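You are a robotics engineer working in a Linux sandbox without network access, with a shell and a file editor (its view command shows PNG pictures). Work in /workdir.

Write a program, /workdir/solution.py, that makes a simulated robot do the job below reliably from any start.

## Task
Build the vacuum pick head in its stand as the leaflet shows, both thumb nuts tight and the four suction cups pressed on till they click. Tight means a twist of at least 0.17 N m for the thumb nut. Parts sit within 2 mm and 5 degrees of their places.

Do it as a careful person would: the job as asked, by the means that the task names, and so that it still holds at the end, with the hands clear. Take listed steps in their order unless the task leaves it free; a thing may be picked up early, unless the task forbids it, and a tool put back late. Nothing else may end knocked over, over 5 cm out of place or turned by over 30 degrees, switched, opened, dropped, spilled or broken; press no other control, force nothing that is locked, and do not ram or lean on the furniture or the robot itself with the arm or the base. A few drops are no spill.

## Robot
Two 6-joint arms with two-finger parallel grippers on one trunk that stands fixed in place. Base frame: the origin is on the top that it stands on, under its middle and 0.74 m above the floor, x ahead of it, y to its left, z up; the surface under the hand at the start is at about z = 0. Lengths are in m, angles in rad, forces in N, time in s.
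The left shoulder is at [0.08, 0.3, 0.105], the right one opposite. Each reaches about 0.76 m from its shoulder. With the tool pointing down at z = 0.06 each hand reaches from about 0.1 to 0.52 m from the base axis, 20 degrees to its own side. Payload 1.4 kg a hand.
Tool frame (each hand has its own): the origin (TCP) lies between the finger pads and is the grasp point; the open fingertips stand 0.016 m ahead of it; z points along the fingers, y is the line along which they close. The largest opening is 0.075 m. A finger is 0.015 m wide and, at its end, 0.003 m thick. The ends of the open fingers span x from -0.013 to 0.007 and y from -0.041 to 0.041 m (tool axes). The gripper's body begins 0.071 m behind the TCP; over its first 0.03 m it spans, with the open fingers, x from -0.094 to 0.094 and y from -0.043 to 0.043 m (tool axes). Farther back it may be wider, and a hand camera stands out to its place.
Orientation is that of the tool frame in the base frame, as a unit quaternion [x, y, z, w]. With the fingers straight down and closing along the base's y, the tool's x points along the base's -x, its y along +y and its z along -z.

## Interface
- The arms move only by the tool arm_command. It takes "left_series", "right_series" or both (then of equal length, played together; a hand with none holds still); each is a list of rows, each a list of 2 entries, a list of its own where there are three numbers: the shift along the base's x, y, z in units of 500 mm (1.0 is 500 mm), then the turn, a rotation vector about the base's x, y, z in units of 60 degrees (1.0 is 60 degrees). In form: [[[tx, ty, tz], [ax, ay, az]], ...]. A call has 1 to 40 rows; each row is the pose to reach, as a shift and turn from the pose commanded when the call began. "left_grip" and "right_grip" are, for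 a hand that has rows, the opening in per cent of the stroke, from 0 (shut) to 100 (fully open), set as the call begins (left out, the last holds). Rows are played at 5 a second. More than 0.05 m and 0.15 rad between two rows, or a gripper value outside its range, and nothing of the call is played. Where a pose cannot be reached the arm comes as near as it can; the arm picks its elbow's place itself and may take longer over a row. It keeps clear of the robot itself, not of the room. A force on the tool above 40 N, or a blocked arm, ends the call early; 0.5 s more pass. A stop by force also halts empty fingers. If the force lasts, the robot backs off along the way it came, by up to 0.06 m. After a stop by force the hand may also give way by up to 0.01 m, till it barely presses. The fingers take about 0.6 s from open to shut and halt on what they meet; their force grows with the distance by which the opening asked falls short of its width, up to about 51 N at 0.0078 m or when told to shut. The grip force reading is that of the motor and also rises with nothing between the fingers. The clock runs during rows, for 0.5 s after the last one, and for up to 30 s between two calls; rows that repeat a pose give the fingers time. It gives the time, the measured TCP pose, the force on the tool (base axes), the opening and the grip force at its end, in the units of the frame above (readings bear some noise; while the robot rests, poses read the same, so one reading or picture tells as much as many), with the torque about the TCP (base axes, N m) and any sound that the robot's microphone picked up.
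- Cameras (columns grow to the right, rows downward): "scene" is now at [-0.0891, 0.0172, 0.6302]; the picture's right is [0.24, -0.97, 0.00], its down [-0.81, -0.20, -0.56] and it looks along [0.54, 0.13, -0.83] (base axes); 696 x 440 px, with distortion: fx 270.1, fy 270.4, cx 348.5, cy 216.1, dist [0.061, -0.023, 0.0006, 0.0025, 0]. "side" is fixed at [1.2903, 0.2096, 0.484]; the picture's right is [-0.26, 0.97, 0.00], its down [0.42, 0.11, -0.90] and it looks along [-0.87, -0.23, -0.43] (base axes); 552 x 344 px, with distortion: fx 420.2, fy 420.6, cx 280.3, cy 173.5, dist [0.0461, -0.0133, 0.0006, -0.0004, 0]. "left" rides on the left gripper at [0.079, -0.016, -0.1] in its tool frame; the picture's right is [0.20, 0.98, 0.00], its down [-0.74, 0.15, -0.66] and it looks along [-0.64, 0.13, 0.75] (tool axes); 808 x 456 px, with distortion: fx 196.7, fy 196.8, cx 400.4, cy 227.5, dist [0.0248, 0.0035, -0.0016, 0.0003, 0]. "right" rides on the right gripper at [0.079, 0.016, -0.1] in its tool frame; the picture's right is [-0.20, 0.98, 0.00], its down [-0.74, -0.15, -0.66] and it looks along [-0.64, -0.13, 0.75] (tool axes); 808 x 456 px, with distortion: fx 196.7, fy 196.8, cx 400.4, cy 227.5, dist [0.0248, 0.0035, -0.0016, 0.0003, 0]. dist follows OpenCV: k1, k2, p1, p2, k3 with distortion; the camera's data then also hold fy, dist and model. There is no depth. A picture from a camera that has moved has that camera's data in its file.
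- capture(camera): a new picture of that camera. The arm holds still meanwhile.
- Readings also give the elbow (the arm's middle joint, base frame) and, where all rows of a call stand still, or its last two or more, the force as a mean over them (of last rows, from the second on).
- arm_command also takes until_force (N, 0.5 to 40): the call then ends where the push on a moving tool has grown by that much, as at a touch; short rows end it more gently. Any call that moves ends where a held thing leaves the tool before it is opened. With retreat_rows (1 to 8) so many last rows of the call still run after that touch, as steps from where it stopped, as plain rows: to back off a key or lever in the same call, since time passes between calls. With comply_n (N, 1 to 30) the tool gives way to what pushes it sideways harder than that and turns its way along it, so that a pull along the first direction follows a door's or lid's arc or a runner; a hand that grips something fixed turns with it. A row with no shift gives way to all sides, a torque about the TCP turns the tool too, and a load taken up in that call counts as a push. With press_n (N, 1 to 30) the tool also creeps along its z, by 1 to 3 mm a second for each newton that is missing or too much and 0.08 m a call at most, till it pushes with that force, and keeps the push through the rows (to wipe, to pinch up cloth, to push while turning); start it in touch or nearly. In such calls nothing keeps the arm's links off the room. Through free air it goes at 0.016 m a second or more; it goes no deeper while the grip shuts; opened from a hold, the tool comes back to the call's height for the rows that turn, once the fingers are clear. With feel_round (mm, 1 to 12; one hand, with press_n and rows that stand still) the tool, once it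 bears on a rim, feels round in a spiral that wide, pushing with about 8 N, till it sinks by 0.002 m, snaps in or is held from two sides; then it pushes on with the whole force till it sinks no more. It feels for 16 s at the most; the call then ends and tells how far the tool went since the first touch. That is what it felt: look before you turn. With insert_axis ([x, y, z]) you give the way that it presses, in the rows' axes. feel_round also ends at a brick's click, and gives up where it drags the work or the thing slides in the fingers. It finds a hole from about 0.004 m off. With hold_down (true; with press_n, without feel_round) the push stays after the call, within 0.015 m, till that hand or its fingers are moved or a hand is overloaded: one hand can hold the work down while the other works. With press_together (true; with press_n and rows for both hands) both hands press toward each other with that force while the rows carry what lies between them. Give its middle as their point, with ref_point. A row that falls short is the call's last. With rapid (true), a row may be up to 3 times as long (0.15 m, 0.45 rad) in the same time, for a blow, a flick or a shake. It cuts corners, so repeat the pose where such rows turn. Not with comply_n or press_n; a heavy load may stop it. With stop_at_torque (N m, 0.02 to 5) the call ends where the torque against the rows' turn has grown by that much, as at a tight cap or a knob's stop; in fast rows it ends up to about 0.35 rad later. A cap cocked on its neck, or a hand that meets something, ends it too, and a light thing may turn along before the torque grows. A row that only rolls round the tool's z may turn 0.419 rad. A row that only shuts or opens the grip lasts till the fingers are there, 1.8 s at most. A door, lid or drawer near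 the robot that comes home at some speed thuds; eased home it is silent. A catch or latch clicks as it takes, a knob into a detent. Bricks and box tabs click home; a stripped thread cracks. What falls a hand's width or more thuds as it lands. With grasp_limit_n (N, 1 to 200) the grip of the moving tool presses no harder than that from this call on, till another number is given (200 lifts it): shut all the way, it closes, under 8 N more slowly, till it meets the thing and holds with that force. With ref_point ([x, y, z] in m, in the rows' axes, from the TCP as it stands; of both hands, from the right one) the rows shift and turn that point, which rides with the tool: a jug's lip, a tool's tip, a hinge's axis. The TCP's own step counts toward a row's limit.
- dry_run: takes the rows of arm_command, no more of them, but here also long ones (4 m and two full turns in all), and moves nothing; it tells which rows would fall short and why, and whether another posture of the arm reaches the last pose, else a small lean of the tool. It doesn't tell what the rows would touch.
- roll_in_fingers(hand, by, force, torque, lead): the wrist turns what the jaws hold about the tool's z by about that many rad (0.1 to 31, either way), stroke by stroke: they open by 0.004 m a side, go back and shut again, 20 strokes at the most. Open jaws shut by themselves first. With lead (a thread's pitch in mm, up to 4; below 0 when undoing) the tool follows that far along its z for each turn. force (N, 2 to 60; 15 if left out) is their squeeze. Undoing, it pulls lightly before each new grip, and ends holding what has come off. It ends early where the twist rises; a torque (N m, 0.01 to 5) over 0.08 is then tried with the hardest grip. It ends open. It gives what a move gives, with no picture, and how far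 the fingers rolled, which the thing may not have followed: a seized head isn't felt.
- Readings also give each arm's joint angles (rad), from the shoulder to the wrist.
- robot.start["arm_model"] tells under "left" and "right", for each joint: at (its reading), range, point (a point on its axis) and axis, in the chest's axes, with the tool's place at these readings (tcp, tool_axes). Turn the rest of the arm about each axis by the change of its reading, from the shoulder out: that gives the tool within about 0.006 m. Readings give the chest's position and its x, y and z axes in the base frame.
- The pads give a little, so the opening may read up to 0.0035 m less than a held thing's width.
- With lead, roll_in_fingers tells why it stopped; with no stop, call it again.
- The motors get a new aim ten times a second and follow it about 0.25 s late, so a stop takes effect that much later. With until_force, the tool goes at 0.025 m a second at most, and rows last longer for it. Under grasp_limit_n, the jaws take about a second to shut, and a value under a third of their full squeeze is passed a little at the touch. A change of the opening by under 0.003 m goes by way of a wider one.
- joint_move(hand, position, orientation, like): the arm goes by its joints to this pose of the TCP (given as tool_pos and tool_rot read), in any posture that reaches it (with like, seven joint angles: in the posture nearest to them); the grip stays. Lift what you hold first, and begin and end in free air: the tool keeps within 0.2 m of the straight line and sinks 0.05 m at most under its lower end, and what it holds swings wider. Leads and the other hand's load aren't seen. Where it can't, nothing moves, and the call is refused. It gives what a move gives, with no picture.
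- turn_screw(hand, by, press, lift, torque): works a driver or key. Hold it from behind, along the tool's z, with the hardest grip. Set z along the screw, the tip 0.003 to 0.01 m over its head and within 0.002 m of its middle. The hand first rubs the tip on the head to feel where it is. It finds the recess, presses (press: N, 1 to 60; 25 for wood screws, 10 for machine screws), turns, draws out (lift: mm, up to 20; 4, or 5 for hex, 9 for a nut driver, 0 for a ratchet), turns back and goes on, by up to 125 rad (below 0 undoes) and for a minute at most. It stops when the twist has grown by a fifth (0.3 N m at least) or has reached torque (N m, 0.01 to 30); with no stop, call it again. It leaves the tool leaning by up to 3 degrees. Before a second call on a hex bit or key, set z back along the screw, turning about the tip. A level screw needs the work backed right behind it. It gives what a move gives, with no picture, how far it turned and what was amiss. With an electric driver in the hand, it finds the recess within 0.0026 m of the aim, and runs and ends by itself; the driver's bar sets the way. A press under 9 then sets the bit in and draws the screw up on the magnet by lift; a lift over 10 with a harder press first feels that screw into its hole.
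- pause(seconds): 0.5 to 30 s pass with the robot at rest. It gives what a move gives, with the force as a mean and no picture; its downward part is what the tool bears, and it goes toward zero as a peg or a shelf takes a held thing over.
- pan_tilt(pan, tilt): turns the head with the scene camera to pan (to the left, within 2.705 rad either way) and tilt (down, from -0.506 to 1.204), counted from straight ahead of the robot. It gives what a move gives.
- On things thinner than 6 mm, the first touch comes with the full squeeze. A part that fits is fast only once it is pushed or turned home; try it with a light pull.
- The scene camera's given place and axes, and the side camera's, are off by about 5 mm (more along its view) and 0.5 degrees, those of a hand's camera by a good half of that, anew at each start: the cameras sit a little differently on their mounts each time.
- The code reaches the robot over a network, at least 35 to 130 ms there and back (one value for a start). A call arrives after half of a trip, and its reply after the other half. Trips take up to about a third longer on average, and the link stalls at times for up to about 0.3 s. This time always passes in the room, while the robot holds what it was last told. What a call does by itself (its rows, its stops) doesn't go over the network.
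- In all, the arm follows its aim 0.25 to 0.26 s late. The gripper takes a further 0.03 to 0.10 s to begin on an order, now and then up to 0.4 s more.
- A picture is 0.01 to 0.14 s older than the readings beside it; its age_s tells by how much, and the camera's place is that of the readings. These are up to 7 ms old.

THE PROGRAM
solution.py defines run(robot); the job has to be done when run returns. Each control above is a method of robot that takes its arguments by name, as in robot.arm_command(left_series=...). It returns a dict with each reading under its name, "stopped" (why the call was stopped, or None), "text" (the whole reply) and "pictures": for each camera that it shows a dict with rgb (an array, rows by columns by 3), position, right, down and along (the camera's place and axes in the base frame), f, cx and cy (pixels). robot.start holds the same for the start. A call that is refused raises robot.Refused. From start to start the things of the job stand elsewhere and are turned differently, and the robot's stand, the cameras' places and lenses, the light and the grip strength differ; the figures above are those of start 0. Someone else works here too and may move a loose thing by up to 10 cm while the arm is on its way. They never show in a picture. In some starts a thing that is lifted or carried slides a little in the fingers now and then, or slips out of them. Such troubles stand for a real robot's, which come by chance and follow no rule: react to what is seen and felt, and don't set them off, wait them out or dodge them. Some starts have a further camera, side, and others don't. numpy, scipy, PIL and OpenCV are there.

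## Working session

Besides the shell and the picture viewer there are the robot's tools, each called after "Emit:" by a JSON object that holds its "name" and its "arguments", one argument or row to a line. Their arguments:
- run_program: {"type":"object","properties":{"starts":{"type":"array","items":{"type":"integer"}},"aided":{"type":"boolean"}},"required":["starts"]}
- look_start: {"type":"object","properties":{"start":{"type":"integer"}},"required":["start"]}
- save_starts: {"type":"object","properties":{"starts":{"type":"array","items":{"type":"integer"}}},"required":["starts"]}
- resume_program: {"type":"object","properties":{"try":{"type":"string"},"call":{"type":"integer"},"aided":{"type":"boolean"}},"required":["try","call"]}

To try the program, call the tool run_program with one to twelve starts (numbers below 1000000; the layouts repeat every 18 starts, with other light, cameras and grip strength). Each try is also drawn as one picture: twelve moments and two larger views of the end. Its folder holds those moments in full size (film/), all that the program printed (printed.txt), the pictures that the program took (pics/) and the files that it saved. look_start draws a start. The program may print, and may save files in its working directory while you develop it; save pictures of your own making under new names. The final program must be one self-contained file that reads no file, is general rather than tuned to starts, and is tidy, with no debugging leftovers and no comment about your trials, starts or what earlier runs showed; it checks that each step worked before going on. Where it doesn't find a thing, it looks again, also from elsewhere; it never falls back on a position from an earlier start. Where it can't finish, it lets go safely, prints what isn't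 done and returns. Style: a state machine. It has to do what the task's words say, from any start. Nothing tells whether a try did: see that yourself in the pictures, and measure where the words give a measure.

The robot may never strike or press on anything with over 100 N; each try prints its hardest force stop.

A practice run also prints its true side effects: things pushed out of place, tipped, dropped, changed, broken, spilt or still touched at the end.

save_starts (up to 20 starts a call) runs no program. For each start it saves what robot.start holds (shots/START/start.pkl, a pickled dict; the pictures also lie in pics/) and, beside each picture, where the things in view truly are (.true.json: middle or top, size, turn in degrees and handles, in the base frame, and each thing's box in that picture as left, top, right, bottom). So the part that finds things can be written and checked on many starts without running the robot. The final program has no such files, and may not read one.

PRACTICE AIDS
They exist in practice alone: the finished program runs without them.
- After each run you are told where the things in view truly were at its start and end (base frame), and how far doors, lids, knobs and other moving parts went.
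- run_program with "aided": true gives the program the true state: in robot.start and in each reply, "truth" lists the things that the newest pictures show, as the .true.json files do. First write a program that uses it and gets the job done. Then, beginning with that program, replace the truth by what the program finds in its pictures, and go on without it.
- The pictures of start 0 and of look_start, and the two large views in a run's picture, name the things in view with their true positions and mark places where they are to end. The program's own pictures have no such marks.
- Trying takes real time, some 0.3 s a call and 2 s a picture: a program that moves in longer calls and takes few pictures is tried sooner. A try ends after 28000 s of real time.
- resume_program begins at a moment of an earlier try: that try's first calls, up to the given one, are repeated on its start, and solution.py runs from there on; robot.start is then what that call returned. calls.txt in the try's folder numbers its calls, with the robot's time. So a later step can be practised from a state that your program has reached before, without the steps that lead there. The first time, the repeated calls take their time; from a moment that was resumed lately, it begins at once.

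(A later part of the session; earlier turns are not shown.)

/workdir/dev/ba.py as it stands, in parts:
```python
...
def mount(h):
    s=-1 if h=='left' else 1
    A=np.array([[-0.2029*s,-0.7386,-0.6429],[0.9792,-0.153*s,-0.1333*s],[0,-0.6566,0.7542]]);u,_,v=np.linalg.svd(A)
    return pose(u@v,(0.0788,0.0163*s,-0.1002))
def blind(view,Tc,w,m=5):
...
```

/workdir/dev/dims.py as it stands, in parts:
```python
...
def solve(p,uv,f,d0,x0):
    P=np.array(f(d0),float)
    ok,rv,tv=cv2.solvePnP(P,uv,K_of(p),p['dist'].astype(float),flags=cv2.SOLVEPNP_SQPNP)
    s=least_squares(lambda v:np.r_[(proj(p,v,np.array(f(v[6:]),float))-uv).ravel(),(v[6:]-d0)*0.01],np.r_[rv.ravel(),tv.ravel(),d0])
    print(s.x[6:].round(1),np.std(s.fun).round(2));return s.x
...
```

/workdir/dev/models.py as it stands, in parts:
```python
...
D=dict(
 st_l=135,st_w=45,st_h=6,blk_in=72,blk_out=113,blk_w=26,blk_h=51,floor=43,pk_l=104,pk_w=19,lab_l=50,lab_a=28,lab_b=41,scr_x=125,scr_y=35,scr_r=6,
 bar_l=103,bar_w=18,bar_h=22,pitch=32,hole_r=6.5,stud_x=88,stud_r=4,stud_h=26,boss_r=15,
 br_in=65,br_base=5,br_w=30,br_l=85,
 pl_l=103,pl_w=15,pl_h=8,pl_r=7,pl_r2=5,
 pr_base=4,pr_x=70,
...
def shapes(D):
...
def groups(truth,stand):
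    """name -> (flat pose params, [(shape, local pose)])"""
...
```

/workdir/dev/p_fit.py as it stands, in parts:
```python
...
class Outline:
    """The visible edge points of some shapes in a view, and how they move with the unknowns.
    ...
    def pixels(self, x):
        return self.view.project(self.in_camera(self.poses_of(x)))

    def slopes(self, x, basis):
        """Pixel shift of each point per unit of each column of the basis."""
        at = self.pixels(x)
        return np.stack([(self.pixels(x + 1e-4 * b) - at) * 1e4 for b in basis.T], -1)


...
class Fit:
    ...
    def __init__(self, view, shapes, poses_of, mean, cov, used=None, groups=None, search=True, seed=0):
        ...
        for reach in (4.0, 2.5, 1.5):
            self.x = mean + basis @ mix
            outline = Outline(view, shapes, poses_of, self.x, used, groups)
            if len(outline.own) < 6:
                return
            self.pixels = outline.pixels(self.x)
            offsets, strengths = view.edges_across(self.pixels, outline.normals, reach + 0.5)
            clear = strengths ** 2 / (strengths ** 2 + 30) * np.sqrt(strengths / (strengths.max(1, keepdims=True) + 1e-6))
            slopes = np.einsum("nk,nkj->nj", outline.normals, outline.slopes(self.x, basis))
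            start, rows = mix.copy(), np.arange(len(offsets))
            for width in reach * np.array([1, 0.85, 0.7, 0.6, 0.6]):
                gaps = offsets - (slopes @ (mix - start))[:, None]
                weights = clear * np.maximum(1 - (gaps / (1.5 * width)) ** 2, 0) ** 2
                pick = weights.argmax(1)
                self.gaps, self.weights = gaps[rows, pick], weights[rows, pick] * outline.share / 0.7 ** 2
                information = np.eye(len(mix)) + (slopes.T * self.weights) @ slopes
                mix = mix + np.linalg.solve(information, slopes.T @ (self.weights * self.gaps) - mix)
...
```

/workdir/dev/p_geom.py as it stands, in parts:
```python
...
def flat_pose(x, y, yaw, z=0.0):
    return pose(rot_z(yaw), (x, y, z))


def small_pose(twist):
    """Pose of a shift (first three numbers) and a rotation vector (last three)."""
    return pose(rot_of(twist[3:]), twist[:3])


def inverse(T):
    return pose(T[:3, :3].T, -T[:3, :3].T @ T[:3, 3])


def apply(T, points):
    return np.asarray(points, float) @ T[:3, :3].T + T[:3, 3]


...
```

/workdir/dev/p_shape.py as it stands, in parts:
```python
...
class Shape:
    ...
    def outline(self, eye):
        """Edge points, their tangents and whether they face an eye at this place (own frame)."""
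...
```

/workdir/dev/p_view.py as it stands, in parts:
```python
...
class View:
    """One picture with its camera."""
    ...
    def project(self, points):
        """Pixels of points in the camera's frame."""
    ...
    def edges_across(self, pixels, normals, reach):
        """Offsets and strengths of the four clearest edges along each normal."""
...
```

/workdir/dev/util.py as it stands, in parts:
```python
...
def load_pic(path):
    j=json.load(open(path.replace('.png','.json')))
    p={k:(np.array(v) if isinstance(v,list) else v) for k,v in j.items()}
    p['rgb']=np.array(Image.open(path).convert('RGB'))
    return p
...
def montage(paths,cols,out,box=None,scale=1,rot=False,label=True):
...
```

```bash
cd /workdir/dev; cat models.py ba.py util.py; cat ../solution.py | tail -80
```

```text
exec(open('/workdir/dev/p_geom.py').read());exec(open('/workdir/dev/p_shape.py').read());exec(open('/workdir/dev/p_view.py').read())
D=dict(
 st_l=135,st_w=45,st_h=6,blk_in=72,blk_out=113,blk_w=26,blk_h=51,floor=43,pk_l=104,pk_w=19,lab_l=50,lab_a=28,lab_b=41,scr_x=125,scr_y=35,scr_r=6,
 bar_l=103,bar_w=18,bar_h=22,pitch=32,hole_r=6.5,stud_x=88,stud_r=4,stud_h=26,boss_r=15,
 br_in=65,br_base=5,br_w=30,br_l=85,
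 pl_l=103,pl_w=15,pl_h=8,pl_r=7,pl_r2=5,
 pr_base=4,pr_x=70,
 sb_l=100,sb_w=20,sb_h=20,fl_r=9,fl_h=3,body_r=6,body_h=35,barb_r=3.7,barb_h=42,
 pb_l=100,pb_w=20,pb_h=10,neck_r=7,neck_h=8,cup_r=10,cup_h=22,cup_hole=2,bel_r=9,bel_h=11,bel_h2=16,
 nut_r=12,nut_z=6,nut_h=16,nut_hole=4,nut_boss=8)
def shapes(D):
    globals().update(D);S={}
    s=Shape().box((-st_l,-st_w,0),(st_l,st_w,st_h),'top foot')
    for k in(-1,1):
        a,b=sorted((k*blk_in,k*blk_out))
        s.box((a,-blk_w,st_h),(b,blk_w,floor),'side foot')
        s.line((k*blk_out,-blk_w,blk_h),(k*blk_out,blk_w,blk_h))
        s.line((k*blk_in,-pk_w,floor),(k*blk_in,pk_w,floor))
        a,b=sorted((k*pk_l,k*blk_out));s.box((a,-blk_w,floor),(b,blk_w,blk_h-1),'')
        for j in(-1,1):
            s.line((k*blk_in,j*blk_w,blk_h),(k*blk_out,j*blk_w,blk_h))
            a,b=sorted((k*blk_in,k*blk_out));c,d=sorted((j*(pk_w+2),j*blk_w));s.box((a,c,floor),(b,d,blk_h),'')
            s.ring(k*scr_x,j*scr_y,st_h+1,scr_r)
        s.line((k*lab_l,-lab_a,st_h),(k*lab_l,-lab_b,st_h))
    s.line((-lab_l,-lab_a,st_h),(lab_l,-lab_a,st_h)).line((-lab_l,-lab_b,st_h),(lab_l,-lab_b,st_h))
    S['stand']=s
    s=Shape().box((-bar_l,-bar_w,0),(bar_l,bar_w,bar_h))
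    for k in(-1.5,-.5,.5,1.5): s.ring(k*pitch,0,bar_h,hole_r)
    for k in(-1,1): s.turned(k*stud_x,0,bar_h,bar_h+stud_h,stud_r,rims='top')
    s.turned(0,0,-26,0,boss_r,rims='foot');S['bar']=s
    s=Shape().box((-br_l,-br_w,0),(br_l,br_w,br_base),'top foot')
    s.box((-br_l,-br_w,br_base),(-br_in,br_w,34),'top side').box((br_in,-br_w,br_base),(br_l,br_w,34),'top side');S['bar rest']=s
    s=Shape().box((-pl_l,-pl_w,0),(pl_l,pl_w,pl_h))
    for k in(-1.5,-.5,.5,1.5): s.ring(k*pitch,0,pl_h,pl_r)
    for k in(-1,1): s.ring(k*stud_x,0,pl_h,pl_r2)
    S['plate']=s
    s=Shape().box((-75,-25,0),(75,25,pr_base),'top foot').box((-75,-25,pr_base),(-pr_x+5,25,14),'top').box((pr_x-5,-25,pr_base),(75,25,14),'top');S['plate rest']=s
    S['block']=Shape().box((-sb_l,-sb_w,0),(sb_l,sb_w,sb_h))
    S['stem']=Shape(2).turned(0,0,0,fl_h,fl_r).turned(0,0,fl_h,body_h,body_r,rims='top').turned(0,0,body_h,barb_h,barb_r,rims='').ring(0,0,45,1.6)
    S['board']=Shape().box((-pb_l,-pb_w,0),(pb_l,pb_w,pb_h))
    S['cup']=Shape(2).turned(0,0,0,neck_h,neck_r,rims='foot').turned(0,0,cup_h-1,cup_h,cup_r,rims='top').turned(0,0,bel_h-.5,bel_h+.5,bel_r,rims='foot').turned(0,0,bel_h,cup_h-1,bel_r-.5,rims='')
    S['nut']=Shape(2).turned(0,0,nut_z,nut_h,nut_r).ring(0,0,nut_h,nut_hole).turned(0,0,0,nut_z,nut_boss,rims='foot')
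    return S
def groups(truth,stand):
    """name -> (flat pose params, [(shape, local pose)])"""
    G={'stand':(np.array(stand,float),[('stand',pose())])};n=0
    for t in truth:
        x=np.array([t['centre'][0],t['centre'][1],t['yaw']*DEG])
        if t['name']=='vacuum bar': G['bar']=(x,[('bar',pose(p=(0,0,.034))),('bar rest',pose())])
        if t['name']=='keeper plate': G['plate']=(x,[('plate',pose(p=(0,0,.014))),('plate rest',pose())])
        if t['name']=='stem block': G['block']=(x,[('block',pose())]+[('stem',pose(p=(k*.05,0,.02))) for k in(-1.5,-.5,.5,1.5)])
        if t['name']=='peg board': G['board']=(x,[('board',pose())]+[('cup',pose(p=(k*.05,0,.01))) for k in(-1.5,-.5,.5,1.5)])
        if t['name']=='thumb nut': G['nut%d'%n]=(x,[('nut',pose())]);n+=1
    return G
exec(open('/workdir/dev/models.py').read());exec(open('/workdir/dev/p_fit.py').read())
from util import load_pic,montage
import glob,pickle,json,time,os,base1
np.set_printoptions(precision=4,suppress=True,linewidth=200)
def mount(h):
    s=-1 if h=='left' else 1
    A=np.array([[-0.2029*s,-0.7386,-0.6429],[0.9792,-0.153*s,-0.1333*s],[0,-0.6566,0.7542]]);u,_,v=np.linalg.svd(A)
    return pose(u@v,(0.0788,0.0163*s,-0.1002))
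def blind(view,Tc,w,m=5):
    parts=[]
    for s in(-1,1):
        for pts in ([(7,0,16),(-5,0,16),(7,1.5,16),(7,7,-10),(7,0,-10),(-29,0,-10),(-29,7,-10)],[(7,7,-10),(7,0,-10),(-29,0,-10),(7,23,-48),(8,24,-68),(8,0,-68),(-80,0,-62),(-80,24,-66)]):
            P=np.array(pts)*MM;P[:,1]=s*(P[:,1]+w/2);parts.append(P)
    parts.append(np.array([(x,y,z) for x in(-90,8) for y in(-45,45) for z in(-61,-100)])*MM)
    parts.append(np.array([(x,y,z) for x in(-75,-10) for y in(-35,35) for z in(-90,-160)])*MM)
    for P in parts:
        uv=view.project(apply(inverse(Tc),P))
        cv2.fillConvexPoly(view.blind,cv2.convexHull(uv.round().astype(np.int32)),1)
    view.blind=cv2.dilate(view.blind,np.ones((2*m+1,2*m+1),np.uint8))
def draw(view,fit,s=2,box=None):
    im=cv2.resize(view.rgb,None,fx=s,fy=s,interpolation=cv2.INTER_CUBIC).clip(0,255).astype(np.uint8)
    b=cv2.resize(view.blind,None,fx=s,fy=s,interpolation=cv2.INTER_NEAREST)
    im[cv2.morphologyEx(b,cv2.MORPH_GRADIENT,np.ones((2,2),np.uint8))>0]=(255,0,255)
    if len(fit.owner):
      for uv,f in zip(fit.outline.pixels(fit.x),fit.found):
        cv2.circle(im,tuple((((uv+.5)*s-.5)*16).round().astype(int).tolist()),14,(0,255,0) if f else (255,0,0),-1,cv2.LINE_AA,4)
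    if box: im=im[box[1]*s:box[3]*s,box[0]*s:box[2]*s]
    return im
def run_pics(run):
    L=pickle.load(open(f'{run}/log.pkl','rb'));files=sorted(glob.glob(f'{run}/pics/*.png'));files=[f for f in files if not os.path.basename(f).startswith('000')]
    out=[];last=None;k=0
    for e in L:
        if 'cp' in e: last=e['rep']
        else:
            if e['cap'] in('left','right'): out.append((files[k],e['cap'],last[e['cap']+'_width']))
            k+=1
    return out
if __name__=='__main__':
    S=shapes(D);data=[];ims=[]
    for run,st,stand in [('../runs/006_start9',9,(0.203,0.077,-90*DEG)),('../runs/006_start13',13,(0.2,0.075,-90*DEG)),('../runs/006_start14',14,(0.2,0.07,-90*DEG))]:
        G=groups(json.load(open(f'../shots/{st}/pics/000_scene.true.json'))['things'],stand)
        names=list(G);items=[(gi,n,T) for gi,g in enumerate(names) for n,T in G[g][1]]
        g0=np.array([G[g][0] for g in names]).ravel()
        sd=np.tile([.0004,.0004,.005],len(names));sd[:3]=[.005,.005,.005];gc=np.diag(sd**2)
        pics=run_pics(run)[8:];pics=pics[::-1]
        for f,h,w in pics:
            t=time.time();v=View(load_pic(f));blind(v,mount(h),w)
            def poses_of(x):
                C=inverse(v.told@inverse(mount(h))@pose(p=(0,0,-.2))@small_pose(x[:6])@pose(p=(0,0,.2))@mount(h))
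                F=[C@flat_pose(*x[6+3*i:9+3*i]) for i in range(len(names))]
                return [F[gi]@T for gi,n,T in items]
            cov=np.zeros((6+len(g0),)*2);cov[:6,:6]=np.diag(np.r_[[.008]*3,[.045]*3]**2);cov[6:,6:]=gc
            fit=Fit(v,[S[n] for _,n,_ in items],poses_of,np.r_[np.zeros(6),g0],cov,groups=[gi for gi,_,_ in items])
            print(os.path.basename(f),np.round(fit.support(),2),fit.x[:3]*1000,fit.x[3:6]/DEG,fit.x[6:9],round(time.time()-t,2))
            if fit.support()[0]>.45: g0[:3]=fit.x[6:9];gc[:3,:3]=fit.cov[6:9,6:9]+np.eye(3)*1e-6
            ims.append(draw(v,fit,1))
            data.append(dict(f=f,h=h,w=w,st=st,x=fit.x,cam=inverse(poses_of(fit.x)[0]@inverse(flat_pose(*fit.x[6:9]))),sup=fit.support()))
    pickle.dump(data,open('ba0.pkl','wb'))
    montage(ims[17:29],3,'../pics/m0.png',box=(100,0,708,300))
import numpy as np, cv2, json, pickle, os
from PIL import Image
from scipy.spatial.transform import Rotation as Rot
def load_pic(path):
    j=json.load(open(path.replace('.png','.json')))
    p={k:(np.array(v) if isinstance(v,list) else v) for k,v in j.items()}
    p['rgb']=np.array(Image.open(path).convert('RGB'))
    return p
def K_of(p): return np.array([[p['f'],0,p['cx']],[0,p.get('fy',p['f']),p['cy']],[0,0,1.]])
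def R_of(p): return np.column_stack([p['right'],p['down'],p['along']])
def rays(p,uv):
    uv=np.asarray(uv,float).reshape(-1,1,2)
    n=cv2.undistortPoints(uv,K_of(p),np.array(p['dist'],float)).reshape(-1,2)
    return np.c_[n,np.ones(len(n))]@R_of(p).T
def back(p,uv,z):
    d=rays(p,uv); o=np.array(p['position'])
    return o+d*((z-o[2])/d[:,2])[:,None]
def crop(path,box,scale,out,rot=False):
    im=Image.open(path).convert('RGB').crop(box)
    im=im.resize((int(im.width*scale),int(im.height*scale)),Image.BICUBIC)
    if rot: im=im.rotate(180)
    im.save(out)
def montage(paths,cols,out,box=None,scale=1,rot=False,label=True):
    from PIL import ImageDraw
    ims=[]
    for p in paths:
        im=Image.open(p).convert('RGB') if isinstance(p,str) else Image.fromarray(p)
        if box: im=im.crop(box)
        if scale!=1: im=im.resize((int(im.width*scale),int(im.height*scale)),Image.BICUBIC)
        if rot: im=im.rotate(180)
        if label and isinstance(p,str): ImageDraw.Draw(im).text((3,3),os.path.basename(p),fill=(255,255,0))
        ims.append(im)
    W=max(i.width for i in ims);H=max(i.height for i in ims)
    m=Image.new('RGB',(W*cols,H*((len(ims)+cols-1)//cols)))
    for i,im in enumerate(ims): m.paste(im,((i%cols)*W,(i//cols)*H))
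    m.save(out)
            a={s.h+'_series':rows}
            if grip is not None:a[s.h+'_grip']=grip
            t=time.time()
            s.last=s.r.arm_command(**a,**kw)
            s.cp,s.cR=ch[-1]
            mp,mR=s.meas()
            LOG.append(dict(h=s.h,cp=s.cp,cR=s.cR,rep={k:v for k,v in s.last.items() if k!='pictures'}))
            extra=[l for l in s.last['text'].split('\n') if not l.startswith(('left_','right_','time','chest','head')) and 'joints allow' not in l]
            if not quiet: print(s.h,'cmd',s.cp,'err mm',((mp-s.cp)*1000).round(1),'rot',np.degrees(rotvec(mR@s.cR.T)).round(2),'F',s.last[s.h+'_contact_force'],'w',s.last[s.h+'_width'],'t',s.last['time'],s.last['stopped'],extra)
            if verbose: print(s.last['text'])
            if s.last['stopped'] or any('out of reach' in l for l in extra):
                s.cp,s.cR=mp,mR
                break
        return s.last
    def line(s,p=None,R=None,step=0.03,astep=0.12,hold=0,**kw):
        p=s.cp if p is None else np.array(p,float);R=s.cR if R is None else R
        d=p-s.cp;w=rotvec(R@s.cR.T)
        n=max(1,int(np.ceil(max(np.linalg.norm(d)/step,np.linalg.norm(w)/astep))))
        poses=[(s.cp+d*k/n,rotmat(w*k/n)@s.cR) for k in list(range(1,n+1))+[n]*hold]
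        return s.play(poses,**kw)
    def joint(s,p,R,step=0.04,astep=0.13,hold=0,**kw):
        q0=ik(s.h,s.cp,s.cR);q1=ik(s.h,np.array(p,float),R)
        if not ok(q1): print('unreachable',p,q1);return None
        for n in range(1,200):
            poses=[fk(s.h,q0+(q1-q0)*k/n) for k in range(n+1)]
            if all(np.linalg.norm(a[0]-b[0])<step and np.linalg.norm(rotvec(a[1]@b[1].T))<astep for a,b in zip(poses,poses[1:])):break
        return s.play(poses[1:]+poses[-1:]*hold,**kw)
    def cap(s,cam=None):
        r=s.r.capture(camera=cam or s.h)
        LOG.append(dict(cap=cam or s.h,rep={k:v for k,v in r.items() if k!='pictures'}))
        return r['pictures'][cam or s.h]
def save(): pickle.dump(LOG,open('log.pkl','wb'))
def jac(h,q):
    p,R=fk(h,q);J=np.zeros((6,6))
    for i in range(6):
        d=np.array(q,float);d[i]+=1e-6;p2,R2=fk(h,d);J[:3,i]=(p2-p)/1e-6;J[3:,i]=rotvec(R2@R.T)/1e-6
    return J
def run(robot):
    t0=time.time()
    a=Arm(robot,'right');b=Arm(robot,'left')
    T={}
    for t in robot.start['truth']['things'] if isinstance(robot.start['truth'],dict) else robot.start['truth']: T.setdefault(t['name'],[]).append(t)
    print(T.keys())
    def c(n,i=0): return np.array(T[n][i]['centre'])
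    def go(arm,p,yaw,pitch):
        if arm.joint(np.array(p),tool_rot(yaw,pitch),hold=3,quiet=True): arm.cap()
    b.joint([0.3,0.5,0.13],tool_rot(40,0),quiet=True)
    for g in (100,60,30,0):
        b.line(grip=g,hold=5,quiet=True);b.cap()
    b.line(grip=100,quiet=True)
    # side views of the left gripper
    b.joint([0.3,0.04,0.14],tool_rot(0,0),quiet=True)
    go(a,[0.29,-0.1,0.19],90,50)
    b.line(grip=0,hold=5,quiet=True);a.cap()
    b.line(R=tool_rot(-90,0),hold=3,quiet=True);a.cap()
    b.line(grip=100,hold=5,quiet=True);a.cap()
    b.joint([0.3,0.3,0.15],tool_rot(0,10),quiet=True)
    s=c('stem block');p=c('peg board') if 'peg board' in T else s-[0.1,0,0]
    go(a,[s[0],s[1],0.12],0,10)
    go(a,[s[0]+.02,s[1],0.09],0,35)
    go(a,[s[0],s[1]+0.05,0.095],70,10)
    go(a,[p[0],p[1],0.1],0,5)
    go(a,[p[0]+.01,p[1],0.055],10,25)
    go(a,[p[0],p[1]+0.03,0.07],80,15)
    go(a,[0.2,0.02,0.1],80,15)
    go(a,[0.22,0.05,0.1],30,25)
    a.joint([0.3,-0.25,0.15],tool_rot(20,10),quiet=True)
    s=c('vacuum bar');p=c('keeper plate')
    go(b,[s[0],s[1],0.11],0,10)
    go(b,[s[0]+.02,s[1],0.105],0,40)
    go(b,[s[0],s[1],0.11],-80,5)
    go(b,[s[0],s[1],0.11],80,5)
    go(b,[p[0]+.03,p[1],0.09],10,0)
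    go(b,[p[0]+.03,p[1],0.06],-70,0)
    b.line([0.25,0.25,0.13],quiet=True)
    go(b,[0.21,0.1,0.1],-90,15)
    go(b,[0.21,0.07,0.09],-20,10)
    go(b,[0.23,0.07,0.09],-10,35)
    print('real',time.time()-t0,b.last['time'])
    save()
```

View /workdir/shots/9/pics/000_scene.png

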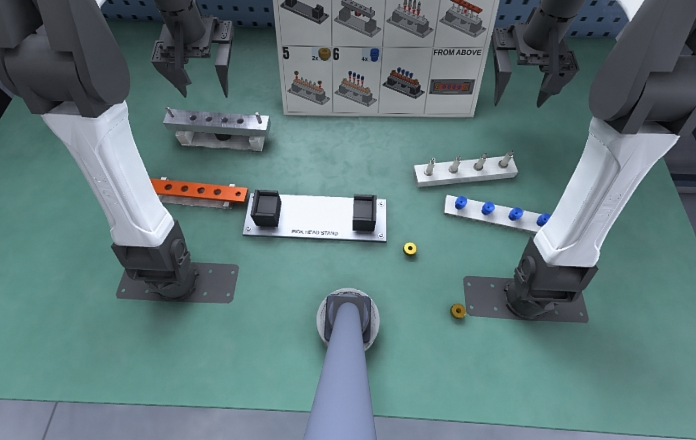

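```bash
cd /workdir; ls pics runs/006_start9/pics | head -100; cat shots/9/pics/000_scene.true.json | head -c 3000
```

```text
pics:
a.png
b.png
c.png
d.png
m0.png
m1.png
med_left.png
med_right.png

runs/006_start9/pics:
000_left.json
000_left.png
000_right.json
000_right.png
000_scene.json
000_scene.png
000_side.json
000_side.png
003_left.json
003_left.png
006_left.json
006_left.png
008_left.json
008_left.png
010_left.json
010_left.png
016_right.json
016_right.png
018_right.json
018_right.png
021_right.json
021_right.png
023_right.json
023_right.png
027_right.json
027_right.png
029_right.json
029_right.png
032_right.json
032_right.png
034_right.json
034_right.png
036_right.json
036_right.png
039_right.json
039_right.png
041_right.json
041_right.png
044_right.json
044_right.png
047_left.json
047_left.png
050_left.json
050_left.png
052_left.json
052_left.png
055_left.json
055_left.png
057_left.json
057_left.png
060_left.json
060_left.png
063_left.json
063_left.png
066_left.json
066_left.png
068_left.json
068_left.png
{"time_s": 0.0, "things": [{"name": "vacuum bar", "centre": [0.377, 0.284, 0.045], "size": [0.206, 0.036, 0.074], "yaw": -91.0, "tilt": 0, "foot_top_z": [0.008, 0.082], "box": [163, 106, 271, 141]}, {"name": "keeper plate", "centre": [0.233, 0.31, 0.018], "size": [0.206, 0.03, 0.008], "yaw": -93.0, "tilt": 0, "foot_top_z": [0.014, 0.022], "box": [149, 178, 248, 203]}, {"name": "cup stem", "centre": [0.298, -0.146, 0.036], "size": [0.018, 0.018, 0.059], "yaw": -81.0, "tilt": 0, "foot_top_z": [0.006, 0.065], "box": [424, 158, 435, 176]}, {"name": "cup stem", "centre": [0.306, -0.196, 0.036], "size": [0.018, 0.018, 0.059], "yaw": -81.0, "tilt": 0, "foot_top_z": [0.006, 0.065], "box": [448, 156, 462, 173]}, {"name": "cup stem", "centre": [0.315, -0.245, 0.036],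 "size": [0.018, 0.018, 0.059], "yaw": -81.0, "tilt": 0, "foot_top_z": [0.006, 0.065], "box": [473, 153, 488, 171]}, {"name": "cup stem", "centre": [0.323, -0.294, 0.036], "size": [0.018, 0.018, 0.059], "yaw": -81.0, "tilt": 0, "foot_top_z": [0.006, 0.065], "box": [498, 150, 514, 168]}, {"name": "suction cup", "centre": [0.23, -0.203, 0.021], "size": [0.02, 0.02, 0.022], "yaw": -101.0, "tilt": 0, "foot_top_z": [0.01, 0.032], "box": [455, 196, 467, 210]}, {"name": "suction cup", "centre": [0.221, -0.252, 0.021], "size": [0.02, 0.02, 0.022], "yaw": -101.0, "tilt": 0, "foot_top_z": [0.01, 0.032], "box": [481, 202, 495, 215]}, {"name": "suction cup", "centre": [0.211, -0.301, 0.021], "size": [0.02, 0.02, 0.022], "yaw": -101.0, "tilt": 0, "foot_top_z": [0.01, 0.032], "box": [508, 207, 523, 221]}, {"name": "suction cup", "centre": [0.202, -0.35, 0.021], "size": [0.02, 0.02, 0.022], "yaw": -101.0, "tilt": 0, "foot_top_z": [0.01, 0.032], "box": [536, 213, 551, 227]}, {"name": "thumb nut", "centre": [0.136, -0.106, 0.008], "size": [0.024, 0.024, 0.016], "yaw": 31.0, "tilt": 0, "foot_top_z": [0.0, 0.016], "box": [403, 242, 417, 256]}, {"name": "thumb nut", "centre": [0.03, -0.183, 0.008], "size": [0.024, 0.024, 0.016], "yaw": 2.0, "tilt": 0, "foot_top_z": [0.0, 0.016], "box": [450, 303, 466, 319]}, {"name": "bar rest", "centre": [0.377, 0.284, 0.017], "size": [0.17, 0.06, 0.034], "yaw": -91.0, "tilt": 0, "foot_top_z": [0.0, 0.034], "box": [175, 130, 265, 151]}, {"name": "stem block", "centre": [0.31, -0.22, 0.01], "size": [0.2, 0.04, 0.02], "yaw": -81.0, "tilt": 0, "foot_top_z": [0.0, 0.02], "box": [413, 156, 518, 187]}, {"name": "plate rest", "centre": [0.233, 0.31, 0.007], "size": [0.15, 0.05, 0.014], "yaw": -93.0, "tilt": 0, "foot_top_z": [0.0, 0.014], "box": [157, 177, 236, 210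]}, {"name": "peg board", "centre": [0.216, -0.277, 0.008], "size": [0.2, 0.04, 0.016], "yaw": -101.0, "tilt": 0, "foot_top_z": [0.0, 0.016], "box": [443, 195, 542, 234]}]}
```

```bash
cd /workdir/dev; cat > ba2.py <<'EOF'
import sys
src=open('/workdir/dev/ba.py').read().split("if __name__")[0];exec(src)
data=[d for d in pickle.load(open('ba0.pkl','rb')) if d['sup'][0]>.5]
FIX={'bar_l','pl_l','sb_l','pb_l','nut_h','cup_h','br_l','pk_l','cup_hole','pr_x','bel_h2'}
keys=[k for k in D if k not in FIX];D0=dict(D)
if os.path.exists('D.json') and 'fresh' not in sys.argv: D.update(json.load(open('D.json')))
GG={}
for st in(9,13,14):
    G=groups(json.load(open(f'../shots/{st}/pics/000_scene.true.json'))['things'],(0.197,0.072,-90*DEG));names=list(G)
    g0=np.array([G[g][0] for g in names]);sd=np.tile([.0003,.0003,.005],(len(names),1));sd[0]=[.02,.02,.02]
    g=g0.copy();g[0]=[d for d in data if d['st']==st][0]['x'][6:9]
    GG[st]=dict(names=names,items=[(gi,n,T) for gi,gn in enumerate(names) for n,T in G[gn][1]],g0=g0,sd=sd,g=g)
for d in data:
    d['v']=View(load_pic(d['f']));blind(d['v'],mount(d['h']),d['w'])
off={};n=len(keys)
for st in GG: off[st]=n;n+=GG[st]['g'].size
for d in data: d['o']=n;n+=6
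def poses(d,x):
    g=GG[d['st']];C=inverse(d['cam']@small_pose(x[:6]))
    F=[C@flat_pose(*(g['g'][i]+x[6+3*i:9+3*i])) for i in range(len(g['names']))]
    return [F[gi]@T for gi,_,T in g['items']]
for it,reach in enumerate([6,5,4,3,3,2.5,2,2,1.5,1.5,1.5]):
    S=shapes(D);SP=[]
    for k in keys:
        E=dict(D);E[k]+=1e-4;SP.append(shapes(E))
    H=np.zeros((n,n));b=np.zeros(n);tot=[];
    for d in data:
        g=GG[d['st']];v=d['v'];m=6+g['g'].size;sh=[S[nm] for _,nm,_ in g['items']]
        o=Outline(v,sh,lambda x:poses(d,x),np.zeros(m),range(len(sh)),[gi for gi,_,_ in g['items']])
        px=o.pixels(np.zeros(m));offs,strs=v.edges_across(px,o.normals,reach+.5)
        clear=strs**2/(strs**2+30)*np.sqrt(strs/(strs.max(1,keepdims=True)+1e-6))
        w=clear*np.maximum(1-(offs/(1.2*reach))**2,0)**2;pick=w.argmax(1);r=np.arange(len(w));gap=offs[r,pick];w=w[r,pick]*o.share/.5
        J1=np.einsum('nk,nkj->nj',o.normals,o.slopes(np.zeros(m),np.eye(m)*.01))*100
        J2=np.zeros((len(w),len(keys)));P=poses(d,np.zeros(m))
        for k,(gi,nm,_) in enumerate(g['items']):
            sel=np.flatnonzero(o.owner==k)
            if not len(sel): continue
            eye=inverse(P[k])[:3,3];pts=S[nm].outline(eye)[0]
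            idx=np.abs(o.own[sel][:,None]-pts[None]).sum(2).argmin(1)
            for j in range(len(keys)):
                if np.array_equal(SP[j][nm].samples,S[nm].samples) if it<0 else False: continue
                p2=SP[j][nm].outline(eye)[0]
                if p2.shape==pts.shape and (p2!=pts).any(): J2[sel,j]=((v.project(apply(P[k],p2[idx]))-px[sel])*o.normals[sel]).sum(1)*1e4
        ii=np.r_[np.arange(len(keys)),d['o']+np.arange(6),off[d['st']]+np.arange(m-6)];J=np.c_[J2,J1]
        H[np.ix_(ii,ii)]+=(J.T*w)@J;b[ii]+=J.T@(w*gap);tot.append(((np.abs(gap)<.7)&(w>.1)).mean())
    for j,k in enumerate(keys): H[j,j]+=1/2**2;b[j]+=(D0[k]-D[k])/2**2
    for st,g in GG.items():
        i=off[st]+np.arange(g['g'].size);H[i,i]+=1/g['sd'].ravel()**2;b[i]+=((g['g0']-g['g'])/g['sd']**2).ravel()
    for d in data: i=d['o']+np.arange(6);H[i,i]+=1/.02**2
    dx=np.linalg.solve(H,b)
    for j,k in enumerate(keys): D[k]+=dx[j]*(1 if reach<5 else .7)
    for st,g in GG.items(): g['g']=g['g']+dx[off[st]:off[st]+g['g'].size].reshape(-1,3)
    for d in data: d['cam']=d['cam']@small_pose(dx[d['o']:d['o']+6])
    print(it,np.mean(tot).round(3),flush=True)
print({k:(D0[k],round(float(D[k]),1)) for k in keys})
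for st,g in GG.items(): print(st,g['g'][0],((g['g']-g['g0'])[1:]*[1e3,1e3,1/DEG]).round(1).tolist())
json.dump({k:float(v) for k,v in D.items()},open('D.json','w'))
for d in data: d.pop('v')
pickle.dump((data,GG),open('ba1.pkl','wb'))
EOF
time python3 ba2.py fresh
```

```text
0 0.565
1 0.667
2 0.71
3 0.751
4 0.77
5 0.775
6 0.78
7 0.788
8 0.791
9 0.786
10 0.786
{'st_l': (135, 134.8), 'st_w': (45, 44.6), 'st_h': (6, 7.3), 'blk_in': (72, 70.6), 'blk_out': (113, 111.5), 'blk_w': (26, 26.2), 'blk_h': (51, 54.1), 'floor': (43, 44.4), 'pk_w': (19, 19.0), 'lab_l': (50, 50.4), 'lab_a': (28, 26.7), 'lab_b': (41, 41.0), 'scr_x': (125, 125.7), 'scr_y': (35, 34.4), 'scr_r': (6, 4.8), 'bar_w': (18, 18.1), 'bar_h': (22, 21.5), 'pitch': (32, 31.9), 'hole_r': (6.5, 6.6), 'stud_x': (88, 88.1), 'stud_r': (4, 3.8), 'stud_h': (26, 25.1), 'boss_r': (15, 16.7), 'br_in': (65, 65.3), 'br_base': (5, 2.5), 'br_w': (30, 30.0), 'pl_w': (15, 14.9), 'pl_h': (8, 7.4), 'pl_r': (7, 6.5), 'pl_r2': (5, 4.5), 'pr_base': (4, 2.9), 'sb_w': (20, 20.0), 'sb_h': (20, 19.6), 'fl_r': (9, 9.1), 'fl_h': (3, 0.0), 'body_r': (6, 5.9), 'body_h': (35, 36.5), 'barb_r': (3.7, 3.5), 'barb_h': (42, 42.0), 'pb_w': (20, 19.9), 'pb_h': (10, 9.5), 'neck_r': (7, 7.3), 'neck_h': (8, 8.0), 'cup_r': (10, 9.7), 'bel_r': (9, 10.0), 'bel_h': (11, 11.2), 'nut_r': (12, 11.8), 'nut_z': (6, 6.4), 'nut_hole': (4, 4.0), 'nut_boss': (8, 7.4)}
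9 [ 0.1947  0.0698 -1.5694] [[0.3, 0.2, -0.4], [-0.2, 0.7, -0.2], [-0.1, -0.4, 0.0], [-0.3, 0.0, 0.0], [0.3, -0.7, 0.5], [0.0, 0.1, 0.3]]
13 [ 0.1948  0.0702 -1.5702] [[0.0, 0.7, -0.2], [0.2, 1.4, 0.2], [-0.6, -0.3, 0.0], [-0.1, -0.4, 0.0], [0.4, -0.8, -0.2], [0.0, -0.6, -0.4]]
14 [ 0.1951  0.0703 -1.5704] [[0.5, 0.3, 0.2], [-0.3, 0.7, 0.4], [0.0, -0.1, -0.0], [-0.1, -0.3, 0.0], [-0.2, -0.1, 0.2], [0.1, -0.5, 0.5]]
real	4m11.497s
user	5m1.123s
sys	0m1.986s
```

```bash
cd /workdir/dev; cat > ov.py <<'EOF'
import sys
src=open('/workdir/dev/ba.py').read().split("if __name__")[0];exec(src)
D.update(json.load(open('D.json')));data,GG=pickle.load(open('ba1.pkl','rb'));S=shapes(D)
def zoom(d,name,k=0,s=6,half=(75,50),dots=True,c=(0,0,0.01)):
    g=GG[d['st']];v=View(load_pic(d['f']));blind(v,mount(d['h']),d['w'])
    C=inverse(d['cam']);P=[C@flat_pose(*g['g'][gi])@T for gi,_,T in g['items']]
    i=[j for j,it in enumerate(g['items']) if it[1]==name][k]
    u=v.project(apply(P[i],[c]))[0].round().astype(int)
    o=Outline(v,[S[n] for _,n,_ in g['items']],lambda x:P,np.zeros(1),range(len(P)),[gi for gi,_,_ in g['items']])
    im=cv2.resize(v.rgb,None,fx=s,fy=s,interpolation=cv2.INTER_CUBIC).clip(0,255).astype(np.uint8)
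    if dots:
      for uv in o.pixels(np.zeros(1)): cv2.circle(im,tuple((((uv+.5)*s-.5)*16).round().astype(int).tolist()),18,(255,0,0),-1,cv2.LINE_AA,4)
    im=np.pad(im,((600,600),(600,600),(0,0)))
    return im[600+(u[1]-half[1])*s:600+(u[1]+half[1])*s,600+(u[0]-half[0])*s:600+(u[0]+half[0])*s][::-1,::-1].copy()
def pick(st,n): return [d for d in data if d['st']==st and os.path.basename(d['f']).startswith(n)][0]
if __name__=='__main__':
    ims=[]
    for dots in(0,1):
        ims+=[zoom(pick(9,'029'),'stem',1,8,(40,40),dots,(0,0,.02)),zoom(pick(9,'036'),'cup',1,8,(40,40),dots),zoom(pick(14,'029'),'stem',2,8,(40,40),dots,(0,0,.02))]
    montage(ims,3,'../pics/m0.png')
EOF
python3 ov.py
```

```text
(no output)
```

View /workdir/pics/m0.png

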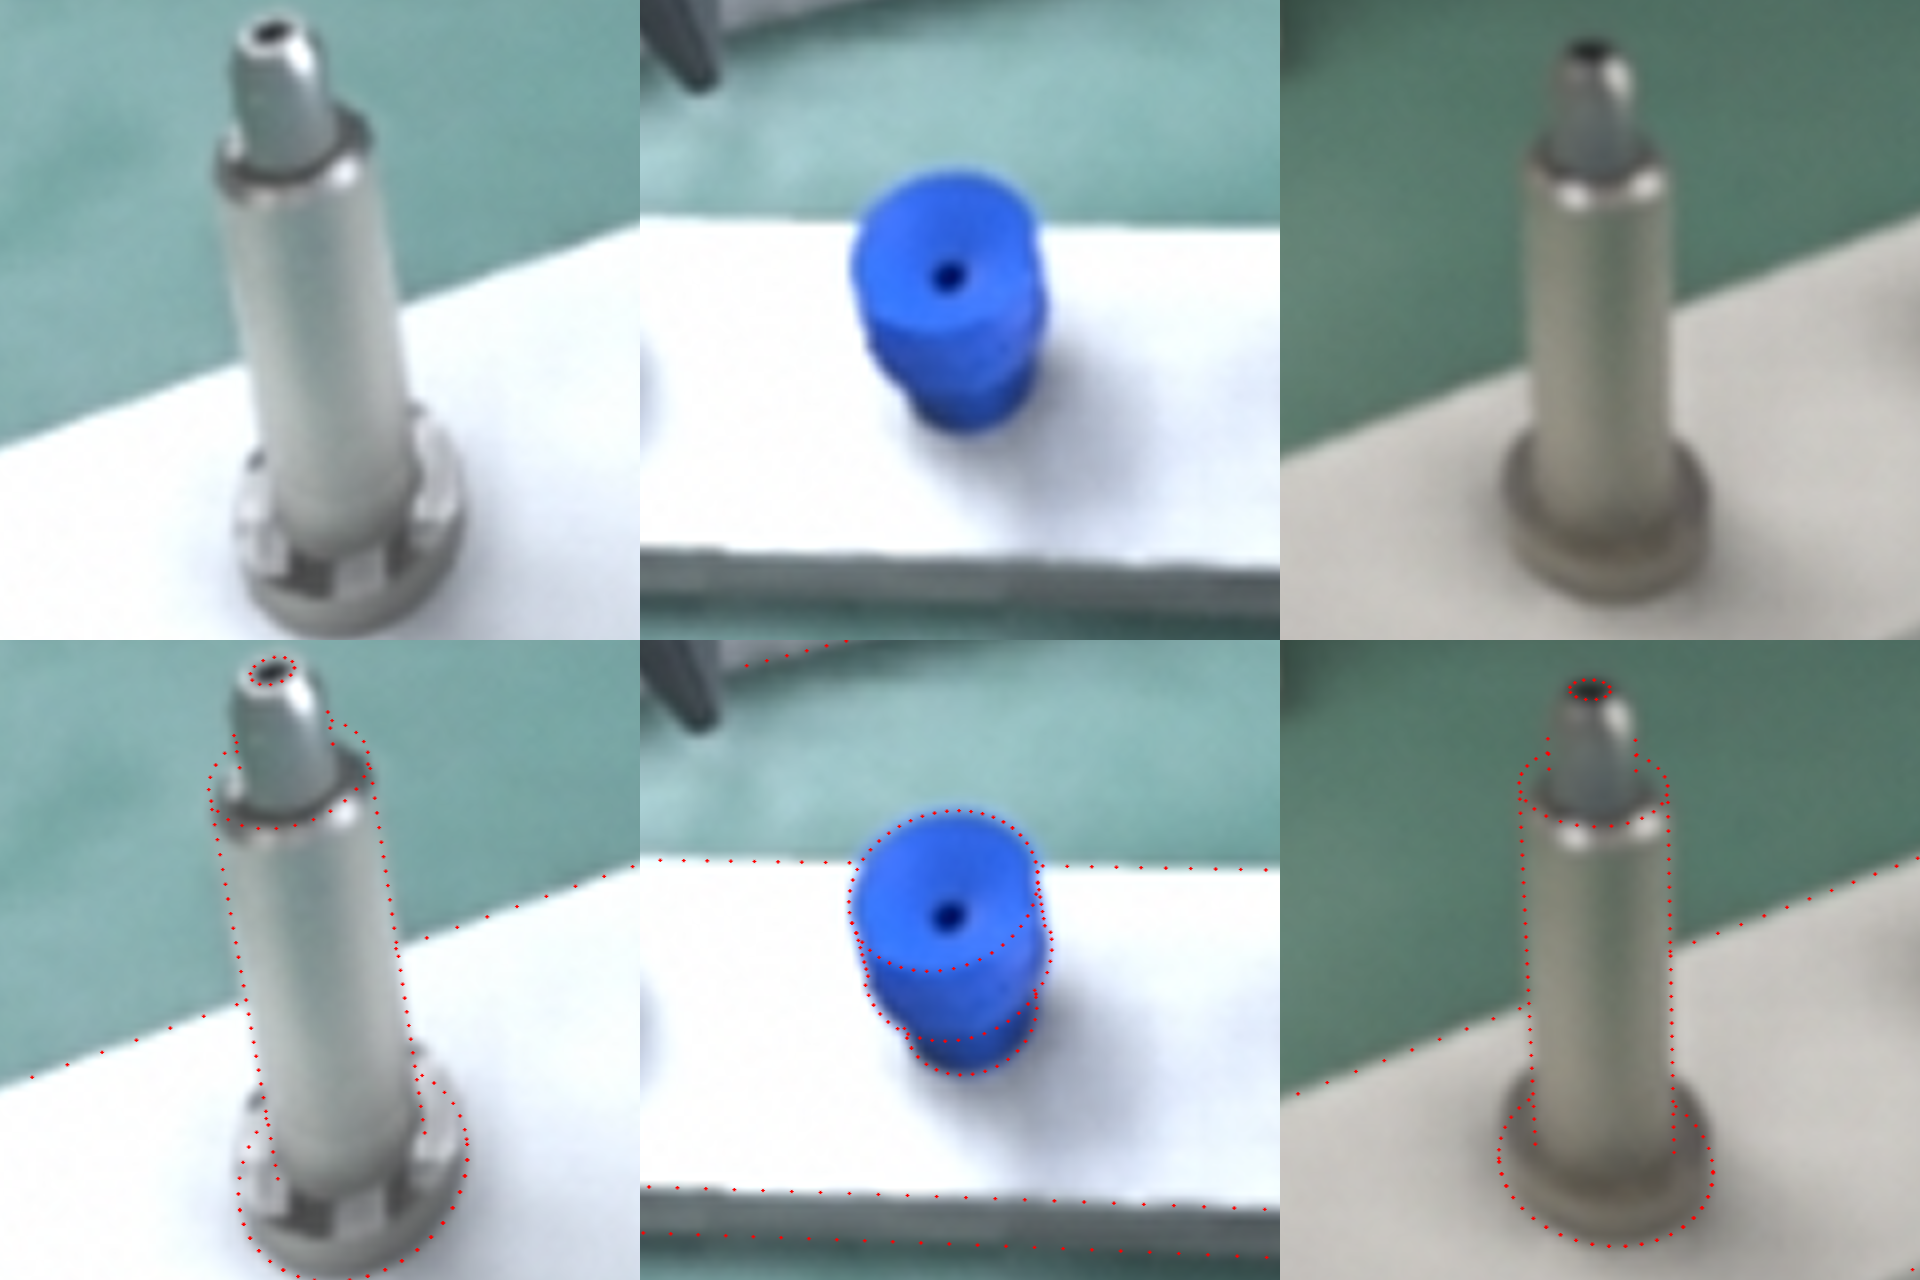

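```bash
cd /workdir/dev; python3 - <<'EOF'
import sys
exec(open('ov.py').read().split("if __name__=='__main__':\n    ims")[0])
ims=[zoom(pick(9,'068'),'stand',0,6,(80,55),1,(0.085,0,.035)),zoom(pick(9,'063'),'stand',0,6,(80,55),1,(-0.085,0,.035)),zoom(pick(14,'044'),'stand',0,6,(80,55),1,(-0.085,0,.035)),zoom(pick(13,'050'),'bar',0,5,(96,66),1,(0.04,0,0))]
montage(ims,2,'../pics/m0.png')
EOF
```

```text
(no output)
```

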